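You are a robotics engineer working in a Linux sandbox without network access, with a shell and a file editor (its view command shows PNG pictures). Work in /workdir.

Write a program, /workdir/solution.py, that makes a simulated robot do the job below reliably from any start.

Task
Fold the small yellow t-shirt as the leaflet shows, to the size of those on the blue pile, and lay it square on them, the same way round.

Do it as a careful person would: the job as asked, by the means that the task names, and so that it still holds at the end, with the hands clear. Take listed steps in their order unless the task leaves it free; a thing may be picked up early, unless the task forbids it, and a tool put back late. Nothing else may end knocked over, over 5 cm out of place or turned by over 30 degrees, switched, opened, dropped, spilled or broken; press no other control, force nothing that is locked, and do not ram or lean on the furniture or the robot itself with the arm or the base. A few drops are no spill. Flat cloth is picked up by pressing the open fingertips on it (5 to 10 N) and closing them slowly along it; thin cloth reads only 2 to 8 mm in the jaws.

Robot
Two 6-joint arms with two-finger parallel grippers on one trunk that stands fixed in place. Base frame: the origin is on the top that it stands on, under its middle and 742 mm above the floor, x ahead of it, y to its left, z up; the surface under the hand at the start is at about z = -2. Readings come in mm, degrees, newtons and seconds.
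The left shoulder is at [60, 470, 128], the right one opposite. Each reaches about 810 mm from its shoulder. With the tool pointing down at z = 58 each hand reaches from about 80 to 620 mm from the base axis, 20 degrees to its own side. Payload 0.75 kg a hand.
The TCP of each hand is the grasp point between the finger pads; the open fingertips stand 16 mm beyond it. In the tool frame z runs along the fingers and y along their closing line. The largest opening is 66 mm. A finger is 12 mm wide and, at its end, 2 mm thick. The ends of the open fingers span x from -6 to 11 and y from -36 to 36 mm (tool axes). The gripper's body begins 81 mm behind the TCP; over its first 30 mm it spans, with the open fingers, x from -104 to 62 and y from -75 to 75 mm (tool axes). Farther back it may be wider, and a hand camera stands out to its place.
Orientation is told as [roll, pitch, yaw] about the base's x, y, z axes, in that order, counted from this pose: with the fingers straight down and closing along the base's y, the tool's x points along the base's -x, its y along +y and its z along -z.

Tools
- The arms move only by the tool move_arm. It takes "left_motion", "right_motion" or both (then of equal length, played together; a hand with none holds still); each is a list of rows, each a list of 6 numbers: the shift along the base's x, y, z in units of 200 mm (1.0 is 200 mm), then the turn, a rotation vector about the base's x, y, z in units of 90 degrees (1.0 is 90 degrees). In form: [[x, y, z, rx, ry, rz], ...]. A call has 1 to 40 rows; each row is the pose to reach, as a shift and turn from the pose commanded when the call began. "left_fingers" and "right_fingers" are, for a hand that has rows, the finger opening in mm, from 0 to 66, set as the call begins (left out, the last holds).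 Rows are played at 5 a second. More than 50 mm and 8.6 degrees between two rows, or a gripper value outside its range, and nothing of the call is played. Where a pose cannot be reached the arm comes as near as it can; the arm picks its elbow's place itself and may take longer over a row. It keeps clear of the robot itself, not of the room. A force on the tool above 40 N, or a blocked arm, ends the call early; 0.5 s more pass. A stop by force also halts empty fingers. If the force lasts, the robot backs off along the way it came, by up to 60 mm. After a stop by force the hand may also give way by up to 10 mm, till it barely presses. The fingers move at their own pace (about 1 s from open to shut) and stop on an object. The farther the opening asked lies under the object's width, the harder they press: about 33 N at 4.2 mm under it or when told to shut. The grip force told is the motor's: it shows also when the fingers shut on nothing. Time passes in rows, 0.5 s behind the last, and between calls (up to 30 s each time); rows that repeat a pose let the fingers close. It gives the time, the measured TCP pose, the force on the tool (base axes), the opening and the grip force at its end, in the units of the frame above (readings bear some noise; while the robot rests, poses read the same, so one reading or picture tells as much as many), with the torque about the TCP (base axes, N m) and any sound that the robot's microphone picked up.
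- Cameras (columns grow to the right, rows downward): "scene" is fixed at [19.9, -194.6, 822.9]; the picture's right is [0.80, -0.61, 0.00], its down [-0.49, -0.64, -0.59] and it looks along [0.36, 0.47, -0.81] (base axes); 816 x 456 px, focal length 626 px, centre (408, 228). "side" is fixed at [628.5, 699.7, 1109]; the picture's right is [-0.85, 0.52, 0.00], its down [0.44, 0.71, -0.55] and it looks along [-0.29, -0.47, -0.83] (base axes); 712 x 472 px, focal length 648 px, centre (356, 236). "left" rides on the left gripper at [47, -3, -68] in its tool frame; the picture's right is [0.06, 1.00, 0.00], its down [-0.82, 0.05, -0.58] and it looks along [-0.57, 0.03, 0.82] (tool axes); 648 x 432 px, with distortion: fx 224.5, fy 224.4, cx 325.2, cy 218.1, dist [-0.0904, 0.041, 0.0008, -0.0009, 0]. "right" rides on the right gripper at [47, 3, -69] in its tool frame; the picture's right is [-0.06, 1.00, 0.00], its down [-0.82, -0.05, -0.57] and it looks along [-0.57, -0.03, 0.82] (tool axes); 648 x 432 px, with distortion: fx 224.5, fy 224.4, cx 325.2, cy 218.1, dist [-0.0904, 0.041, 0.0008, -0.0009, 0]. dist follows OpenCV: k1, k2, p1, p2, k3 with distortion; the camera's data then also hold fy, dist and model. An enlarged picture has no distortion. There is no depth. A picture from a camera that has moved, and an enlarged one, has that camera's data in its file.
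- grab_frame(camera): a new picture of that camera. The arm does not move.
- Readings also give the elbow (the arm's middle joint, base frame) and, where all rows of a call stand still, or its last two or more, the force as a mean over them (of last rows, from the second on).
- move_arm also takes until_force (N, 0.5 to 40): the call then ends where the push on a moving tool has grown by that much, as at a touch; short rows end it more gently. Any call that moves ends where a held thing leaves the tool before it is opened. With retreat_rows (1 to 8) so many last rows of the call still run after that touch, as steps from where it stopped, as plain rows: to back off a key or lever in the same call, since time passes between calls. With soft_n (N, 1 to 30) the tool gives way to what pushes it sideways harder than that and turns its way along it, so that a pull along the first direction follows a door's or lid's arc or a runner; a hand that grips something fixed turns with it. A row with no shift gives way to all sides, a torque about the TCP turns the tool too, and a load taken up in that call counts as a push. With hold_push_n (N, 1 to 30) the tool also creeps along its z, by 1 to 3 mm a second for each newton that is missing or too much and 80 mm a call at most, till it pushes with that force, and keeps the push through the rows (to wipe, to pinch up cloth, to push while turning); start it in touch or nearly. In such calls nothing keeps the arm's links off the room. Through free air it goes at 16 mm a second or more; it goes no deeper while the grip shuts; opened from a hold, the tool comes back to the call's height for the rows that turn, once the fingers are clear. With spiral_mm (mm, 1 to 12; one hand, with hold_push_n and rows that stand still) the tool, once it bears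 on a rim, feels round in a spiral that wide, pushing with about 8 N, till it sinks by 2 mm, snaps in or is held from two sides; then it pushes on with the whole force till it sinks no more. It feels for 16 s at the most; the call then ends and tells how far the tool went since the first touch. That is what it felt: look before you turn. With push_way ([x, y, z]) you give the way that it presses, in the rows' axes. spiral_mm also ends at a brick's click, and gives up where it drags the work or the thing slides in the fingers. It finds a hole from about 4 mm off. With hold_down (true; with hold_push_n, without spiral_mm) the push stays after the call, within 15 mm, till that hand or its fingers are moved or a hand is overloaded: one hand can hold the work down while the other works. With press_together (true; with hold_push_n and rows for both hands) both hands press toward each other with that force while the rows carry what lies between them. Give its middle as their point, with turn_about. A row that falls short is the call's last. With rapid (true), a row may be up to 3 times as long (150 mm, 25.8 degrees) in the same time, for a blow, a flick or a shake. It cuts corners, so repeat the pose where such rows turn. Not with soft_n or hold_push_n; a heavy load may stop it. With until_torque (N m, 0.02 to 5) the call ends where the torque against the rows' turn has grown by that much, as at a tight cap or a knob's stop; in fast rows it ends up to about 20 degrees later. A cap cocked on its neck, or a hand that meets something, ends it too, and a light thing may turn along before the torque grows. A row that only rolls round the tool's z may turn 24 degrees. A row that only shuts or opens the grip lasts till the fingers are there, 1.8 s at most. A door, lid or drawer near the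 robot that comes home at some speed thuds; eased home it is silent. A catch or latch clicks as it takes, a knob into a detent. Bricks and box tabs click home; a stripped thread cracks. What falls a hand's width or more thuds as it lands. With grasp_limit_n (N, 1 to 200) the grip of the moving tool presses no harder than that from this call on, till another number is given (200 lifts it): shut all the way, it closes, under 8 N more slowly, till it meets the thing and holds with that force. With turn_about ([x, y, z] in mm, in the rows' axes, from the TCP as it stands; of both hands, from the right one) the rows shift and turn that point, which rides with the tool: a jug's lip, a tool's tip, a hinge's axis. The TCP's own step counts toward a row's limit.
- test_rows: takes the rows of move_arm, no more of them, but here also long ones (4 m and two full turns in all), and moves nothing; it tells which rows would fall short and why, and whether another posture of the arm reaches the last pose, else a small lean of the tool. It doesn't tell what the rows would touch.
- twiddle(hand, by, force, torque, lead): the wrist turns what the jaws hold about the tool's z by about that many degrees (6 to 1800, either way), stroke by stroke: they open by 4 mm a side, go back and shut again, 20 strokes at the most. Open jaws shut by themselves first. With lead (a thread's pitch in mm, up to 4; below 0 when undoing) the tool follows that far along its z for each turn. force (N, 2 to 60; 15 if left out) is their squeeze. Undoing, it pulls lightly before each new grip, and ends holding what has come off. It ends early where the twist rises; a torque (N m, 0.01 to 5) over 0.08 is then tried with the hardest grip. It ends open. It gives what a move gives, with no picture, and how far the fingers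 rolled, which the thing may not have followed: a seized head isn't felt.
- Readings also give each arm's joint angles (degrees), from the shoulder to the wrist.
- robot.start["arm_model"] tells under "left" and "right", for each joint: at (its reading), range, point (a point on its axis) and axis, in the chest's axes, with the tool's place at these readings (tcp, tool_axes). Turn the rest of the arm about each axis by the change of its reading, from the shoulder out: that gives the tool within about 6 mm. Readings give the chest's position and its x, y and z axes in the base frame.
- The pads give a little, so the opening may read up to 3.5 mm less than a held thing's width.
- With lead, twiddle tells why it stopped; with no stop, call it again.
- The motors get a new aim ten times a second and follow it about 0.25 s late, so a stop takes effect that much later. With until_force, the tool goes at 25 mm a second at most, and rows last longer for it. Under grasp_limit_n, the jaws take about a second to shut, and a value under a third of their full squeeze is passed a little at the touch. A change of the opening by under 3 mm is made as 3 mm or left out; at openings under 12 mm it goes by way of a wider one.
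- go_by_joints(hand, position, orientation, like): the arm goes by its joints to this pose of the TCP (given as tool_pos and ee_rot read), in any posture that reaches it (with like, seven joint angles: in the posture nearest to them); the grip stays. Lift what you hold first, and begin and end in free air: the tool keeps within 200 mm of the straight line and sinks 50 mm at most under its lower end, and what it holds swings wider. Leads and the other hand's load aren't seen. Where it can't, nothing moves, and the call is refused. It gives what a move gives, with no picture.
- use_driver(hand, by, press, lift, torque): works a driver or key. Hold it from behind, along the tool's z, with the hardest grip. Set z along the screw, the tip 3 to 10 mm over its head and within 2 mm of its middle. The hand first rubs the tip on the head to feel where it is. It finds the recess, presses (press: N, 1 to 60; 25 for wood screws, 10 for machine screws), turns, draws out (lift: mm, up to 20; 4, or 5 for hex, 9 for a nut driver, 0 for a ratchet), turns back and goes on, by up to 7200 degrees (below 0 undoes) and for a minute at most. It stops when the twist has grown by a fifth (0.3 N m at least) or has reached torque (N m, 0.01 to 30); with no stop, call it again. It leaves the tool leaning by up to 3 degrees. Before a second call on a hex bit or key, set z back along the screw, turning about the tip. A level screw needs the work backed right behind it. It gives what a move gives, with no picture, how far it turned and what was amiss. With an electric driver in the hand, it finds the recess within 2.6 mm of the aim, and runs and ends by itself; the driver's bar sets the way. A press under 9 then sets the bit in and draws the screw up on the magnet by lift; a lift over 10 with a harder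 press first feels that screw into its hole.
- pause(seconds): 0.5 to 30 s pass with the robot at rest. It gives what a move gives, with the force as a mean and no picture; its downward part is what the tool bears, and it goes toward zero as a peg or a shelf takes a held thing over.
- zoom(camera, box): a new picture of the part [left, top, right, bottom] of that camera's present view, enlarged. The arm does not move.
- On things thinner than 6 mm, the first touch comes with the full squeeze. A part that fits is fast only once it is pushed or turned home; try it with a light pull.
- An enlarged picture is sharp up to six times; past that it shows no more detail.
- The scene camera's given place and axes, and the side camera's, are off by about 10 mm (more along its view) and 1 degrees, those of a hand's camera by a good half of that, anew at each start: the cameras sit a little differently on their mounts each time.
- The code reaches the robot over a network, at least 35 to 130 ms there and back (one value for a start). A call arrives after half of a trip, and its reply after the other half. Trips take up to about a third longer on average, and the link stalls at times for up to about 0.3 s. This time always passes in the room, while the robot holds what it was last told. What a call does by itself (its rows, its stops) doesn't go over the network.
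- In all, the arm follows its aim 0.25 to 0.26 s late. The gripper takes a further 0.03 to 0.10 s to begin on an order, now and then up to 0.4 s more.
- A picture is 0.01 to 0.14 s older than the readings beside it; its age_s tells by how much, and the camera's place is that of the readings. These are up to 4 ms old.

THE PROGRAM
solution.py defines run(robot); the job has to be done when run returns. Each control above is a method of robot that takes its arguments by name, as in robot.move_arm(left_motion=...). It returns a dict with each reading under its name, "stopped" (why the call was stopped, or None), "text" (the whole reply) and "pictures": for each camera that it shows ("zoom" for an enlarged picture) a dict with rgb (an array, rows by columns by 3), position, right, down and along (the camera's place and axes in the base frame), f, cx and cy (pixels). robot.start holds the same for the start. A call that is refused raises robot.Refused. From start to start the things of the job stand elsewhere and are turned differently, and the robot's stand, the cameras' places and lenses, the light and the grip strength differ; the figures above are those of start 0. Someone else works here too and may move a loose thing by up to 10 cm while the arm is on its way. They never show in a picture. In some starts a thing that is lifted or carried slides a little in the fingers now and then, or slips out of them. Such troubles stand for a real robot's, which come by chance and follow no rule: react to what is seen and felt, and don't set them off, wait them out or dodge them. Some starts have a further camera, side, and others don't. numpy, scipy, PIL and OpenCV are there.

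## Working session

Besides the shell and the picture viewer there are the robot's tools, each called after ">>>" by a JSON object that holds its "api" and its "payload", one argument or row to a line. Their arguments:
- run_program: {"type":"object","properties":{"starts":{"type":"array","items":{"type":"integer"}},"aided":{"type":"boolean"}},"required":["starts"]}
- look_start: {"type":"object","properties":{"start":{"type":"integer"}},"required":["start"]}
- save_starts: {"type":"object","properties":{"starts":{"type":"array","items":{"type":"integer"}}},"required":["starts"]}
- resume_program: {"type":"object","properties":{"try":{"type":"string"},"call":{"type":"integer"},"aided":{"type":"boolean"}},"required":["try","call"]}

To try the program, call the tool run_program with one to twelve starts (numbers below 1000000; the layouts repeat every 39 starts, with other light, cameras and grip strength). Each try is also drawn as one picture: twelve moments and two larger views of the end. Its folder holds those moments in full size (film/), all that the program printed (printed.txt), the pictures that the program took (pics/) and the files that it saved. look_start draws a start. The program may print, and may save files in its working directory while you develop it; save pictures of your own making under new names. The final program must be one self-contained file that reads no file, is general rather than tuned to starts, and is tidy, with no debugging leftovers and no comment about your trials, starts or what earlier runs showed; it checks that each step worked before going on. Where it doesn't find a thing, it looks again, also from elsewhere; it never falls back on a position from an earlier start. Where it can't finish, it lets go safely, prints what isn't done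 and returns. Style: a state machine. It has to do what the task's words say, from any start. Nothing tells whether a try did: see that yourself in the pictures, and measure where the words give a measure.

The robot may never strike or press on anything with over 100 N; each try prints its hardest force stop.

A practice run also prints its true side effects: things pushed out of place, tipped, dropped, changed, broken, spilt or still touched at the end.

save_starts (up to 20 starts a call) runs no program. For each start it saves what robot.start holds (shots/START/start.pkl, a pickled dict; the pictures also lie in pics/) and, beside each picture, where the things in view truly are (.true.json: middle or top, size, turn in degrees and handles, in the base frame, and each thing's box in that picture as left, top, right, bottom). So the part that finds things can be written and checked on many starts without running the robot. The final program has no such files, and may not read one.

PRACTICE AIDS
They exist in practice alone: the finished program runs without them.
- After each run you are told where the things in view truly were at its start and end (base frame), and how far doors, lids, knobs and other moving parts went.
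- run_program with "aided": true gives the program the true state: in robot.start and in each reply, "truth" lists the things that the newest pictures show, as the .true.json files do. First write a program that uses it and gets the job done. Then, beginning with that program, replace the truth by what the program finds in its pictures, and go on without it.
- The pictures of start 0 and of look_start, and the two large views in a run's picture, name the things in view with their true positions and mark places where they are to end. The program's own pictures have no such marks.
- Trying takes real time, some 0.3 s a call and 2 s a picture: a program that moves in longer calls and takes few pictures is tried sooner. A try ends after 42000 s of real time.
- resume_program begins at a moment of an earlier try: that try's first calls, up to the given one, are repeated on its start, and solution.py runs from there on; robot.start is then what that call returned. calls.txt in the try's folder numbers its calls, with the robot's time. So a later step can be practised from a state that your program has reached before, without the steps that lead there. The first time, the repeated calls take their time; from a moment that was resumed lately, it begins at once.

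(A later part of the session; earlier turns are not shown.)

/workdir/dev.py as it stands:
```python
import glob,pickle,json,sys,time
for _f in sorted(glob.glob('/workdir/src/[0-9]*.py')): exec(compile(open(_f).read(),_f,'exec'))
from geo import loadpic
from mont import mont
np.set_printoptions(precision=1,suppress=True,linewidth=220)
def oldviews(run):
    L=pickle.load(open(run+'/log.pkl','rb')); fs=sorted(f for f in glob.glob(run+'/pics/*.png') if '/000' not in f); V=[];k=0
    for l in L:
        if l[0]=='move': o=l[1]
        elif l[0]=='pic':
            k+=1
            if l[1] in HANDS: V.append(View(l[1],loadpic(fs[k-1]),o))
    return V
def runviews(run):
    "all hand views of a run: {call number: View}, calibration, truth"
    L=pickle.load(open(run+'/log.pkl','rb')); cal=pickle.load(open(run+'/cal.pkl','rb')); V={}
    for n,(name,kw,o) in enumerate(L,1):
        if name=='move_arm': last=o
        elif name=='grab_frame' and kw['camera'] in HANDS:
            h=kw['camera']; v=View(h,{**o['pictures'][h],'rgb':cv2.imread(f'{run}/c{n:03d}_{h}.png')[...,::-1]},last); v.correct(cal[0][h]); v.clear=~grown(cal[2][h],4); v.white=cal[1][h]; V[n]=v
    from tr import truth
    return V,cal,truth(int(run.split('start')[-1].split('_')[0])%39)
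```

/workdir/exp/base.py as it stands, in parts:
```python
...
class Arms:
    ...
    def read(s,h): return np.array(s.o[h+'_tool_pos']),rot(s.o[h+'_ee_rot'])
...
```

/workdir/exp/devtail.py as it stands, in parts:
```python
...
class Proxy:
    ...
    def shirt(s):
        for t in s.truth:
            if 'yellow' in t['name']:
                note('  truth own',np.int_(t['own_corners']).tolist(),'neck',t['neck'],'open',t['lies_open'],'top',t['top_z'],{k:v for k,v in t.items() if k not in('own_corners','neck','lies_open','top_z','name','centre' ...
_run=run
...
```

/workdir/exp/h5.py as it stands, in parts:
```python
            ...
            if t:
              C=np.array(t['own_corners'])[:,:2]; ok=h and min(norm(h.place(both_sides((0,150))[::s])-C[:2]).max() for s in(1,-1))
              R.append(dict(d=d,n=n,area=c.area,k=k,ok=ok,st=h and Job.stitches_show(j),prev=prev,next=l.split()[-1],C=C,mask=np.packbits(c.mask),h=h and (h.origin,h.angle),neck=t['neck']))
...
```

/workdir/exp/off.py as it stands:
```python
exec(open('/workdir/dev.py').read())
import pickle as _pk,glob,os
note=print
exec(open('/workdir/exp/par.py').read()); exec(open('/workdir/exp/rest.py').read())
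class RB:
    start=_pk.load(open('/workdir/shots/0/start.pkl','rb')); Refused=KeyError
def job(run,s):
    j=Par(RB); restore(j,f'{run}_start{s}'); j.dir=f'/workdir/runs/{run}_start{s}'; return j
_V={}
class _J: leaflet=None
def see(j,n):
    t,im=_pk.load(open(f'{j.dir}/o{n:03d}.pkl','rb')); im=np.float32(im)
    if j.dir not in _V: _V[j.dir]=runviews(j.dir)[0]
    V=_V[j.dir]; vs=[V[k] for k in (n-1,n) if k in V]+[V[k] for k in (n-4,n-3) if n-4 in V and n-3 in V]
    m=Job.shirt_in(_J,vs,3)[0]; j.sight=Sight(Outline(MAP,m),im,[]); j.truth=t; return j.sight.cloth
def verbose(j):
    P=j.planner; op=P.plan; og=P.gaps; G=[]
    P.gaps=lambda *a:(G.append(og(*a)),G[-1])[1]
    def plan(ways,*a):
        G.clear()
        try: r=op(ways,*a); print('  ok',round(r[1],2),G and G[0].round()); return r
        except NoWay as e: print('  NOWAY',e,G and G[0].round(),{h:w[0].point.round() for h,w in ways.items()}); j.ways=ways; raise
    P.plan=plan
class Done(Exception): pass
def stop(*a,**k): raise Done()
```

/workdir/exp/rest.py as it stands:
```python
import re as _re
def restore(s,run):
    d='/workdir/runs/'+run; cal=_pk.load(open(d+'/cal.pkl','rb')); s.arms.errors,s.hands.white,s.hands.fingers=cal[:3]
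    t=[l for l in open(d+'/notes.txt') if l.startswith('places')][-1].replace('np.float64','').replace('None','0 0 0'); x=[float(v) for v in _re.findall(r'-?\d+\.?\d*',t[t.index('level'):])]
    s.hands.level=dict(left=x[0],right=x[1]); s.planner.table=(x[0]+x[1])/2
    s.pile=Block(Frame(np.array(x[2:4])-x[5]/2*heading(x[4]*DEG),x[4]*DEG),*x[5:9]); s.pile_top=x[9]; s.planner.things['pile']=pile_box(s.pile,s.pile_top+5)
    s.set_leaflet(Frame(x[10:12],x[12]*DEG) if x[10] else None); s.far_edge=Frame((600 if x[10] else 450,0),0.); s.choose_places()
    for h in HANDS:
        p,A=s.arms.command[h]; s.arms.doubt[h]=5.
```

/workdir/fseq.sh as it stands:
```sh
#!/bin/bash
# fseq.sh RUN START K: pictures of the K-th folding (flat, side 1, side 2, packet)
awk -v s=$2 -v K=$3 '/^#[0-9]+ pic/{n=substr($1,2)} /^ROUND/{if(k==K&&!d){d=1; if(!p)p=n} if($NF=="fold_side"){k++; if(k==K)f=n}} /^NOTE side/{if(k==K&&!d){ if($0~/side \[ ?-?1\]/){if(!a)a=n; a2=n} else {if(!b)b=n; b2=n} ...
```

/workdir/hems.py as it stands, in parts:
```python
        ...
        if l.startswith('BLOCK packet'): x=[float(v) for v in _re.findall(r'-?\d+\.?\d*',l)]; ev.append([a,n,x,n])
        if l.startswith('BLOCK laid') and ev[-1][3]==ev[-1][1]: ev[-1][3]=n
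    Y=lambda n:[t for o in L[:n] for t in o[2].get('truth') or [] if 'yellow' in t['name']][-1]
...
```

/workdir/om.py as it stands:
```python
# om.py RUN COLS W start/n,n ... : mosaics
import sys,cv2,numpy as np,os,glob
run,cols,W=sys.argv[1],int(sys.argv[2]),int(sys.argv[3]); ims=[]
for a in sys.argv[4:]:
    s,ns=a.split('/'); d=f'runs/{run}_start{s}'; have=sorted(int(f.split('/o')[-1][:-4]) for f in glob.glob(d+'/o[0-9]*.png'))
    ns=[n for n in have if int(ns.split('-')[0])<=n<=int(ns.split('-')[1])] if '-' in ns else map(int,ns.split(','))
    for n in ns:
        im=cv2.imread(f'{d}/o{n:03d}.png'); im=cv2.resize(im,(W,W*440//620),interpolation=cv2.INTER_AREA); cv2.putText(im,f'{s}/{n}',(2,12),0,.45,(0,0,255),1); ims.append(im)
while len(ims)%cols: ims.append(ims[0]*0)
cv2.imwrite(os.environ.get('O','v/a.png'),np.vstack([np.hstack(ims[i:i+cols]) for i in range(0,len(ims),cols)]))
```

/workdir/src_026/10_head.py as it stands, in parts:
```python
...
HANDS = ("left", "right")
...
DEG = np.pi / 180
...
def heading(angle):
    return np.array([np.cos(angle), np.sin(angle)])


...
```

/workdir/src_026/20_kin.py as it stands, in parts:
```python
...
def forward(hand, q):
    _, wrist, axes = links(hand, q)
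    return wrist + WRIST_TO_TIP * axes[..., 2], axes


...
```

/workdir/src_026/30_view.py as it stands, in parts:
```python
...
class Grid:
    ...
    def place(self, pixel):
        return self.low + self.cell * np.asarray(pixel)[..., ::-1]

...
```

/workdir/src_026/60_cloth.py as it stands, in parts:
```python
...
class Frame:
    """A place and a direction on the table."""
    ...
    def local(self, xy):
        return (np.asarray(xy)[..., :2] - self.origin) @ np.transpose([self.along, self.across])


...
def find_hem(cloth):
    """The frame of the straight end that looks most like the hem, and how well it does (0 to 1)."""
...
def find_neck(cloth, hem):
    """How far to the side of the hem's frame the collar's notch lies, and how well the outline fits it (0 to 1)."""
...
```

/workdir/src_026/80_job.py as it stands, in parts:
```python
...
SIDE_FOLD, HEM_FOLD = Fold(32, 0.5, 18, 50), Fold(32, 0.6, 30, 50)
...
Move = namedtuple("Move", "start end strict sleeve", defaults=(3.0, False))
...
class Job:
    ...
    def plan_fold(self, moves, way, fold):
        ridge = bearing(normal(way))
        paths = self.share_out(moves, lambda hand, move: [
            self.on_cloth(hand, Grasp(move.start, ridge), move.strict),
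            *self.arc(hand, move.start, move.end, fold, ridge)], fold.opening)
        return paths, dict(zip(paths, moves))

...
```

```bash
cd /workdir && cat > /tmp/q8.py <<'E'
exec(open('/workdir/exp/off.py').read())
j=job('026',1552); print(j.arms.errors['right'][:6]/DEG, job('026',1536).arms.errors['right'][:6]/DEG)
j.planner.swivel_offset=dict(left=0,right=float(sys.argv[1])*DEG); del j.planner.things['leaflet']; j.planner.things['pile']=j.planner.things['pile']._replace(middle=np.array([0,-900,0.]))
for a in (160,180,200):
  print('angle',a,'  collar y:',list(range(40,281,40)))
  for x in (-30,-10,10,30,50,70):
    row=''
    for y in range(40,281,40):
        hem=Frame(np.array([x,y])-430*heading(a*DEG),a*DEG)
        moves=[Move(hem.place((9,s*64)),hem.place((347,s*68))) for s in (1,-1)]
        try:
            p,_=j.plan_fold(moves,hem.along,HEM_FOLD); row+=' %4d,%3d'%tuple(np.arcsin(-forward(h,p[h][-1])[1][:2,2]@hem.along)/DEG for h in HANDS)
        except NoWay: row+='        X'
    print('%4d'%x,row)
E
OMP_NUM_THREADS=1 python3 /tmp/q8.py 0 > /tmp/a.txt & OMP_NUM_THREADS=1 python3 /tmp/q8.py -2.5 > /tmp/b.txt; wait; cat /tmp/a.txt /tmp/b.txt; python3 om.py 026 6 330 $(./fseq.sh 026 1552 1) $(./fseq.sh 026 1552 2) $(./fseq.sh 026 1536 1) $(./fseq.sh 026 1528 1) $(./fseq.sh 026 1530 2) $(./fseq.sh 026 1530 3)
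```

```text
[-1.3  0.   0.3  0.5  3.2  0.9] [ 1.7 -0.2  0.6 -5.4 -0.9 -0.4]
angle 160   collar y: [40, 80, 120, 160, 200, 240, 280]
 -30    10,  0        X        X        X   34,-19  -16, -9  -32,-14
 -10    10,  8        X        X    7,-18   18,-38  -18, -9  -33,-14
  10    13, -9        X   13,-19    0,  0   -8,-17  -18, -5  -16, -6
  30    15, -5   15,-14    7, -4    1,  0   -5, -2    0,  0  -16,  0
  50    15,  0   15,-13   15,-15   16,-15    0, 13    0,  5  -16,  0
  70    14,  5   14,  2   15,  0    8, 17    0, 16    0, 15  -16,  8
angle 180   collar y: [40, 80, 120, 160, 200, 240, 280]
 -30    14, -8        X   33,-34   34,-18   51, -5   19,  0        X
 -10    10,  0   15,-29   16,-29   34,-20   51,  0        X        X
  10    15,  3   15,-15   16,-16   34,-14   35,  0        X        X
  30    15,  0    0,  0    0,  0   17,-14  -16, 15        X        X
  50     0, 10   15,  0    0,  5    0,  5    0, 15        X        X
  70    10, 15   10,  5    0,  6    0, 20        X        X        X
angle 200   collar y: [40, 80, 120, 160, 200, 240, 280]
 -30    29,  8   33,-29        X        X        X        X        X
 -10    29, -6   33, -6        X        X        X        X        X
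  10    15,  7   31,  0        X        X        X        X        X
  30    15, 14        X        X        X        X        X        X
  50    15, 14        X        X        X        X        X        X
  70    15, 14        X        X        X        X        X        X
[-1.3  0.   0.3  0.5  3.2  0.9] [ 1.7 -0.2  0.6 -5.4 -0.9 -0.4]
angle 160   collar y: [40, 80, 120, 160, 200, 240, 280]
 -30    10,  5        X        X   51,-31   34,-34   49,-18  -32,-21
 -10    10,  8        X        X   16,-32   18,-38  -18, -9  -35,-15
  10    13,-15        X    8,-13    4,-16   -5, -4  -18, -5  -16,-14
  30    15, -5   15,-16   15,-16    0,-16   -5, -2    0,  0  -16, -6
  50    15,  0   15,-13   15,-13   16,-16    0,  0    0,  0  -16,  0
  70    14,  0   14,-10   15,-10    8, 17    0,  0    0,  5  -16,  0
angle 180   collar y: [40, 80, 120, 160, 200, 240, 280]
 -30    14, -8        X   33,-34   34,-33   51, -5   36, -6        X
 -10    10,-13   15,-29   16,-29   34,-18   51,  0        X        X
  10    15, -5   15,-20   16,-20   34,-15   35,  0        X        X
  30    15,  0    0,-10    0,-10   -2,-10    2,  6        X        X
  50     0, 14   15,  0    0,  0   17, -4    0, 15        X        X
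  70    10, 14   10,  5    0,  6    0, 20        X        X        X
angle 200   collar y: [40, 80, 120, 160, 200, 240, 280]
 -30    29,  8   33,-29        X        X        X        X        X
 -10    24, -6   33,-13        X        X        X        X        X
  10    15,  0   31, -5        X        X        X        X        X
  30    15, 14        X        X        X        X        X        X
  50    15, 14        X        X        X        X        X        X
  70    15, 14        X        X        X        X        X        X
```

View /workdir/v/a.png

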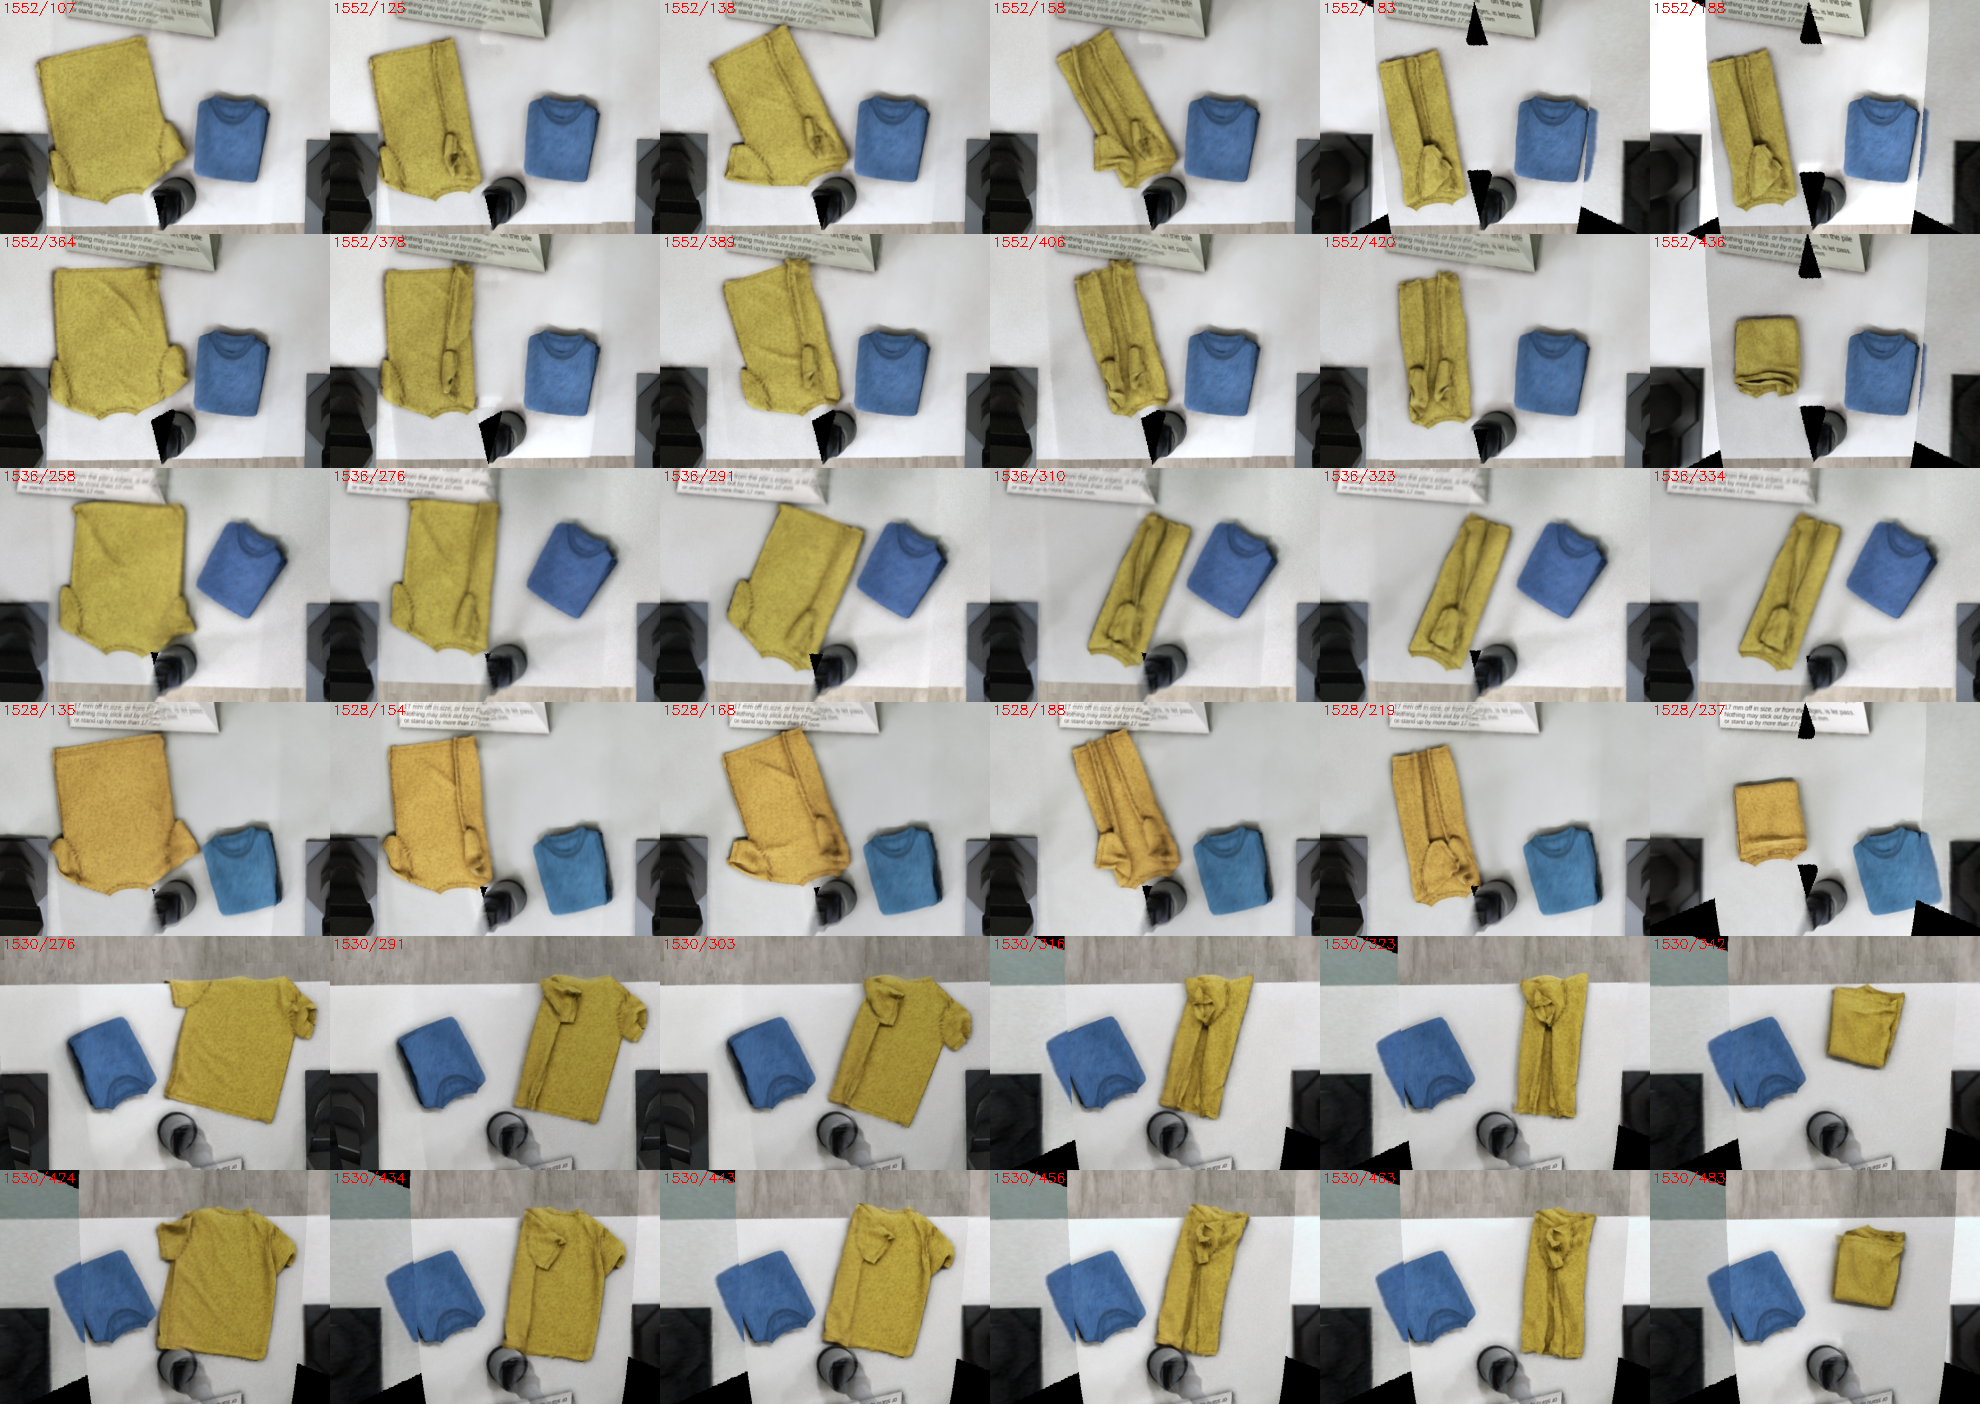

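```bash
cd /workdir && cat > /tmp/q9.py <<'E'
exec(open('/workdir/exp/off.py').read())
rows=[]
for d in sorted(glob.glob('runs/02[456]_*'))[int(sys.argv[1])::2]:
    T=open(d+'/notes.txt').read().split('\n'); n=0; j=None
    for i,l in enumerate(T):
        if l[:1]=='#': n=int(l.split()[0][1:])
        if l.startswith('ROUND') and int(l.split()[3])>115000 and float(l.split()[5])>0.8:
            j=j or job(d[5:8],d[-4:]); c=see(j,n); h,like=find_hem(c); u,v=h.local(c.rim).T; t=j.truth
            out=''
            for m in T[i+1:]:
                if m.startswith('ROUND'): break
                if m.startswith('BLOCK packet'): out='P'+m[m.rindex('['):]
                if m.startswith('BLOCK laid'): out='L'+m[m.index(']')+1:].split('collar')[0][5:]+m.split('collar')[1].split()[0]+' '+m.split()[-1]
                if m.startswith('TROUBLE'): out+=' T'
            W=[np.ptp(v[abs(u-x)<8]) for x in (40,120,190)]; M=[(v[abs(u-x)<8].max()+v[abs(u-x)<8].min())/2 for x in (40,190)]
            a,lk=find_neck(c,h); tc=h.local(t['own_corners'])
            mid=(M[1]-M[0])/150*(415-190)+M[1]
            print('%3dk %s/%3d %s open %.2f W %d %d %d L %d twist %3d neck %3d est %3d/%.2f mid %3d'%(c.area/1000,d[-4:],n,'M' if h.along[0]>0 else ' ',t['lies_open'],*W,u.max(),tc[:2,1].mean(),h.local(t['neck'])[1],a,lk,mid),'gap',int(abs(tc[0,1]-tc[1,1])),l.split()[-1][:9],out)
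E
OMP_NUM_THREADS=1 python3 /tmp/q9.py 0 > /tmp/a.txt & OMP_NUM_THREADS=1 python3 /tmp/q9.py 1 > /tmp/b.txt; wait; cat /tmp/a.txt /tmp/b.txt | sort -n | cut -c1-170
```

```text
113k 1530/253 M open 0.79 W 282 273 278 L 413 twist   5 neck  -6 est  20/0.69 mid   6 gap 240 lay_by_he  T
113k 1530/260 M open 0.79 W 280 274 279 L 415 twist   5 neck  -6 est  10/0.64 mid   4 gap 240 spread_by 
117k 1520/241 M open 0.82 W 303 291 281 L 422 twist   1 neck  36 est  34/0.87 mid -26 gap 307 turn_over 
117k 1530/410 M open 0.80 W 282 280 282 L 419 twist   3 neck  20 est  40/0.73 mid  20 gap 264 lay_by_he 
118k 1452/179 M open 0.84 W 291 289 292 L 391 twist  -6 neck -22 est -40/0.35 mid  -9 gap 282 turn_over 
120k 1444/275   open 0.86 W 267 279 288 L 415 twist   0 neck   0 est   6/0.88 mid   0 gap 267 turn_over 
121k 1530/276 M open 0.89 W 300 301 299 L 404 twist   0 neck -37 est -40/0.30 mid  -4 gap 311 fold_side L [212 186   6   7] 44 take_off
122k 1448/295   open 0.84 W 303 306 305 L 406 twist -13 neck   0 est  12/0.69 mid -16 gap 278 spread_by 
122k 1528/583   open 0.87 W 299 295 287 L 420 twist   0 neck  24 est  30/0.67 mid  27 gap 266 turn_over 
123k 1523/ 89 M open 0.86 W 290 287 285 L 421 twist -19 neck  -2 est -16/0.54 mid  -1 gap 249 lay_by_he 
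125k 1448/275 M open 0.87 W 283 297 310 L 415 twist   8 neck   6 est  -8/0.75 mid -19 gap 275 lay_by_he 
125k 1493/335   open 0.89 W 315 294 288 L 420 twist   2 neck -20 est -22/0.89 mid -22 gap 295 fold_side 
126k 1530/198 M open 0.89 W 306 301 302 L 399 twist   1 neck -13 est -10/0.62 mid -10 gap 280 turn_over 
126k 1530/424 M open 0.87 W 313 301 299 L 418 twist  -4 neck  -9 est  16/0.78 mid  -5 gap 267 fold_side L [208 180   7   7] 36 take_off
127k 1452/256 M open 0.90 W 303 298 298 L 414 twist   1 neck  -3 est   2/0.64 mid   5 gap 289 fold_side L[206 178   7   5] 26 take_off
130k 1444/118   open 0.93 W 300 292 301 L 425 twist  -6 neck  -1 est  10/0.73 mid -10 gap 296 fold_side L[214 174   1   4] 34 take_off
130k 1444/338   open 0.92 W 300 298 298 L 423 twist -11 neck  -3 est   8/0.78 mid  -2 gap 293 fold_side L[206 166   1   4] 28 take_off
130k 1459/255 M open 0.93 W 293 297 298 L 406 twist   2 neck  -7 est  -8/0.63 mid  -1 gap 278 fold_side L[210 179   1   4] -4 finish
130k 1489/235   open 0.90 W 308 312 304 L 423 twist  -2 neck  15 est  12/0.89 mid   9 gap 296 fold_side P[248 169   4  11] assess
130k 1530/ 84 M open 0.92 W 305 299 304 L 412 twist   5 neck -16 est  20/0.66 mid  -8 gap 305 fold_side P[225 178  13   8] assess
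131k 1493/105   open 0.94 W 306 298 301 L 424 twist   4 neck   1 est   8/0.67 mid  -2 gap 297 fold_side L[215 183   2   2] 20 take_off
132k 1448/124   open 0.91 W 312 309 312 L 419 twist  -9 neck   0 est   2/0.68 mid   2 gap 311 fold_side L [183 176   3   4] 34 take_off
132k 1459/ 97 M open 0.94 W 299 304 303 L 414 twist  -3 neck  -5 est   4/0.60 mid  -7 gap 299 fold_side L[220 182   1   4] 10 finish
132k 1493/272   open 0.94 W 315 302 299 L 423 twist  -1 neck  12 est  14/0.81 mid  -6 gap 299 turn_over 
133k 1528/135   open 0.92 W 311 312 310 L 423 twist   1 neck  11 est  12/0.82 mid   1 gap 299 fold_side L[203 193   7   8] -4 take_off
134k 1499/264 M open 0.93 W 304 303 301 L 425 twist  -1 neck  -1 est   0/0.82 mid   6 gap 287 turn_over 
134k 1499/325 M open 0.92 W 310 312 311 L 426 twist   4 neck -18 est -20/0.72 mid   0 gap 300 fold_side L [220 181   2   7] 6 finish
134k 1523/108 M open 0.93 W 303 305 306 L 429 twist -17 neck   0 est  -2/0.59 mid  13 gap 261 fold_side P[229 179   9   4] assess
135k 1499/ 88 M open 0.92 W 314 312 315 L 429 twist   0 neck -13 est -12/0.77 mid   0 gap 311 fold_side L[215 177   2   4] -10 finish
135k 1520/126   open 0.91 W 310 315 316 L 432 twist  -3 neck  -1 est  -2/0.85 mid  -2 gap 316 fold_side  T
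136k 1448/329   open 0.93 W 315 311 316 L 427 twist -14 neck  -2 est   2/0.88 mid  -2 gap 296 fold_side L[200 177   2   7] 20 take_off
136k 1512/376   open 0.92 W 309 313 314 L 432 twist  -5 neck  -9 est  -8/0.80 mid  -5 gap 312 turn_over 
136k 1520/315   open 0.93 W 309 312 319 L 432 twist  -3 neck   3 est   4/0.84 mid   0 gap 313 fold_side L[211 181   1   1] 12 finish
137k 1485/108   open 0.92 W 313 303 315 L 435 twist  -2 neck   5 est  10/0.85 mid   4 gap 304 fold_side P[237 179  16   7] assess
137k 1489/135   open 0.95 W 309 310 309 L 434 twist   5 neck   9 est   4/0.67 mid   6 gap 307 fold_side  T
138k 1467/111   open 0.93 W 314 314 320 L 437 twist   1 neck  -8 est  -8/0.82 mid  -6 gap 295 fold_side L[188 171   2   2] 4 take_off
138k 1523/286 M open 0.95 W 315 306 306 L 421 twist  -3 neck  -6 est -20/0.59 mid  -5 gap 276 fold_side L[212 183   2   3] 4 finish
139k 1512/230   open 0.94 W 315 318 316 L 434 twist   1 neck  -6 est  -6/0.83 mid   0 gap 308 turn_over 
141k 1467/300   open 0.95 W 313 314 313 L 439 twist   3 neck   1 est   2/0.88 mid   0 gap 293 turn_over Traceback (most recent call last):
  File "/tmp/q9.py", line 8, in <module>
    j=j or job(d[5:8],d[-4:]); c=see(j,n); h,like=find_hem(c); u,v=h.local(c.rim).T; t=j.truth
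                                 ~~~^^^^^
  File "<string>", line 12, in see
FileNotFoundError: [Errno 2] No such file or directory: '/workdir/runs/024_start1443/o118.pkl'
Traceback (most recent call last):
  File "/tmp/q9.py", line 8, in <module>
    j=j or job(d[5:8],d[-4:]); c=see(j,n); h,like=find_hem(c); u,v=h.local(c.rim).T; t=j.truth
                                 ~~~^^^^^
  File "<string>", line 12, in see
FileNotFoundError: [Errno 2] No such file or directory: '/workdir/runs/026_start1548/o125.pkl'
```

```bash
cd /workdir && wc -l src/*.py && cat src/10_head.py src/20_kin.py
```

```text
    62 src/10_head.py
   103 src/20_kin.py
   126 src/30_view.py
   136 src/40_calib.py
   194 src/45_plan.py
   100 src/50_arms.py
   148 src/60_cloth.py
   142 src/65_room.py
   187 src/70_hands.py
   130 src/75_places.py
   833 src/80_job.py
  2161 total
"""Folds the yellow t-shirt as the leaflet shows and lays it on the blue pile.

Lengths are in mm and in the base frame, angles in radians unless a name says otherwise.
A pose is a pair (point between the fingertips, tool axes as columns).
"""
import contextlib
import itertools
from collections import namedtuple

import cv2
import numpy as np
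from scipy import ndimage
from scipy.optimize import least_squares
from scipy.spatial.transform import Rotation
from scipy.stats import theilslopes

HANDS = ("left", "right")
OTHER = {"left": "right", "right": "left"}
SIDE = {"left": 1.0, "right": -1.0}
UP = np.array([0.0, 0.0, 1.0])
DEG = np.pi / 180


# ---------------------------------------------------------------- small geometry

def norm(v):
    return np.linalg.norm(v, axis=-1)


def unit(v):
    v = np.asarray(v, float)
    return v / (norm(v)[..., None] + 1e-12)


def heading(angle):
    return np.array([np.cos(angle), np.sin(angle)])


def bearing(v):
    return np.arctan2(v[1], v[0])


def normal(v):
    return np.array([-v[1], v[0]])


def wrap(angle):
    return (angle + np.pi) % (2 * np.pi) - np.pi


def at_height(xy, z):
    xy = np.asarray(xy, float)[..., :2]
    return np.concatenate([xy, np.broadcast_to(z, xy.shape[:-1])[..., None]], -1)


def turn(vector):
    return Rotation.from_rotvec(vector).as_matrix()


def turn_between(first, second):
    return Rotation.from_matrix(second @ np.swapaxes(first, -1, -2)).as_rotvec()


# ---------------------------------------------------------------- the arms' geometry

SHOULDER = {hand: np.array([60.0, 470.0 * SIDE[hand], 128.0]) for hand in HANDS}
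UPPER_ARM, FOREARM, WRIST_TO_TIP, TCP_TO_TIP = 305.9, 300.0, 216.0, 16.0
JOINT_LOW = np.array([-170, -88, 25, -165, 8, -168]) * DEG
JOINT_HIGH = np.array([170, 79, 162, 165, 123, 168]) * DEG
WRIST_STOPS, PITCH_MARGIN = np.array([172, 121, 172]) * DEG, np.array([0, 0, 0, 0, 2.5, 0]) * DEG
FINGERS_DOWN = np.diag([-1.0, 1.0, -1.0])
OPEN = 66.0


def spin(axis, angle):
    """Turns (one or many) about the x, y or z axis, given as 0, 1 or 2."""
    one, two = (axis + 1) % 3, (axis + 2) % 3
    matrix = np.zeros(np.shape(angle) + (3, 3))
    matrix[..., axis, axis] = 1
    matrix[..., one, one] = matrix[..., two, two] = np.cos(angle)
    matrix[..., two, one], matrix[..., one, two] = np.sin(angle), -np.sin(angle)
    return matrix


def tool_axes(yaw, lean=0.0, toward=0.0):
    """Fingers down at this yaw, then leaned so that they point toward that bearing."""
    return spin(2, toward) @ spin(1, -lean) @ spin(2, yaw - toward) @ FINGERS_DOWN


def links(hand, q):
    """Elbow, wrist and tool axes for the joints q: swivel, shoulder, elbow, roll, pitch, roll."""
    q = np.moveaxis(q, -1, 0)
    upper = spin(2, q[0]) @ spin(1, q[1])
    fore = upper @ spin(1, q[2])
    elbow = SHOULDER[hand] + UPPER_ARM * upper[..., 2]
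    return elbow, elbow + FOREARM * fore[..., 2], fore @ spin(2, q[3]) @ spin(1, q[4]) @ spin(2, q[5])


def forward(hand, q):
    _, wrist, axes = links(hand, q)
    return wrist + WRIST_TO_TIP * axes[..., 2], axes


def inverse(hand, point, axes):
    """Joint angles (elbow up) for one pose or many; out of reach the elbow comes out just past its limit."""
    w = point - WRIST_TO_TIP * axes[..., 2] - SHOULDER[hand]
    swivel = np.arctan2(w[..., 1], w[..., 0])
    bend = (norm(w) ** 2 - UPPER_ARM ** 2 - FOREARM ** 2) / (2 * UPPER_ARM * FOREARM)
    elbow = np.arccos(np.clip(bend, -1, np.cos(JOINT_LOW[2] - 0.06)))
    shoulder = (np.arctan2(norm(w[..., :2]), w[..., 2])
                - np.arctan2(FOREARM * np.sin(elbow), UPPER_ARM + FOREARM * np.cos(elbow)))
    m = spin(1, -shoulder - elbow) @ spin(2, -swivel) @ axes
    return np.stack([swivel, shoulder, elbow, np.arctan2(m[..., 1, 2], m[..., 0, 2]),
                     np.arccos(np.clip(m[..., 2, 2], -1, 1)),
                     np.arctan2(m[..., 2, 1], -m[..., 2, 0])], -1)


def shifted(hand, q, shift, offsets=0.0):
    """The joints that move the fingertips by this much; at a joint's limit the tool turns a little."""
    point, axes = forward(hand, q)
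    exact, low, high = inverse(hand, point + shift, axes), JOINT_LOW + offsets, JOINT_HIGH + offsets
    if ((exact > low) & (exact < high)).all() and abs(exact - q).max() < 1:
        return exact

    def misfit(x):
        reached, turned = forward(hand, x)
        return np.r_[reached - point - shift, 30 * turn_between(axes, turned), 10 * (x - q)]

    return least_squares(misfit, np.clip(q, low, high), bounds=(low, high), max_nfev=15).x


def azimuth(hand, point):
    return bearing(np.asarray(point)[:2] - SHOULDER[hand][:2])


def read_pose(reply, hand):
    axes = Rotation.from_euler("xyz", reply[hand + "_ee_rot"], degrees=True).as_matrix() @ FINGERS_DOWN
    return np.array(reply[hand + "_tool_pos"]) + TCP_TO_TIP * axes[:, 2], axes



# Balls that cover the gripper: x, y, z from the fingertips' middle, share of the opening in y, radius.
GRIPPER = np.array([[2, 3, -10, 0.5, 9], [2, -3, -10, -0.5, 9], [0, 7, -42, 0.5, 16],
                    [0, -7, -42, -0.5, 16], [0, 10, -80, 0.5, 24], [0, -10, -80, -0.5, 24],
                    [0, 52, -110, 0, 30], [0, -52, -110, 0, 30], [47, 0, -92, 0, 22],
                    [-82, 10, -125, 0, 33], [-82, -10, -125, 0, 33], [-40, 0, -150, 0, 26],
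                    [0, 0, -150, 0, 42], [0, 0, -216, 0, 42]])
ALONG_LINK = np.array([0.0, 0.2, 0.4, 0.6, 0.8])[:, None]
RADII = np.r_[GRIPPER[:, 4], [40] * 9]


def body(hand, q, opening):
    """Middles of the balls that cover the gripper, the forearm and the upper arm."""
    elbow, wrist, axes = links(hand, q)
    elbow, wrist = elbow[..., None, :], wrist[..., None, :]
    local = GRIPPER[:, :3] + np.outer(GRIPPER[:, 3], [0, opening, 0]) + WRIST_TO_TIP * UP
    return np.concatenate([wrist + local @ np.swapaxes(axes, -1, -2), elbow + ALONG_LINK * (wrist - elbow),
                           elbow + ALONG_LINK[1:] * (SHOULDER[hand] - elbow)], -2)


def gap_between(balls, others):
    """The least distance between two arms' balls (one set or many)."""
    squares = ((balls ** 2).sum(-1)[..., None] + (others ** 2).sum(-1)[..., None, :]
               - 2 * balls @ np.swapaxes(others, -1, -2))
    return (np.sqrt(np.maximum(squares, 0)) - RADII[:, None] - RADII).min((-2, -1))
```

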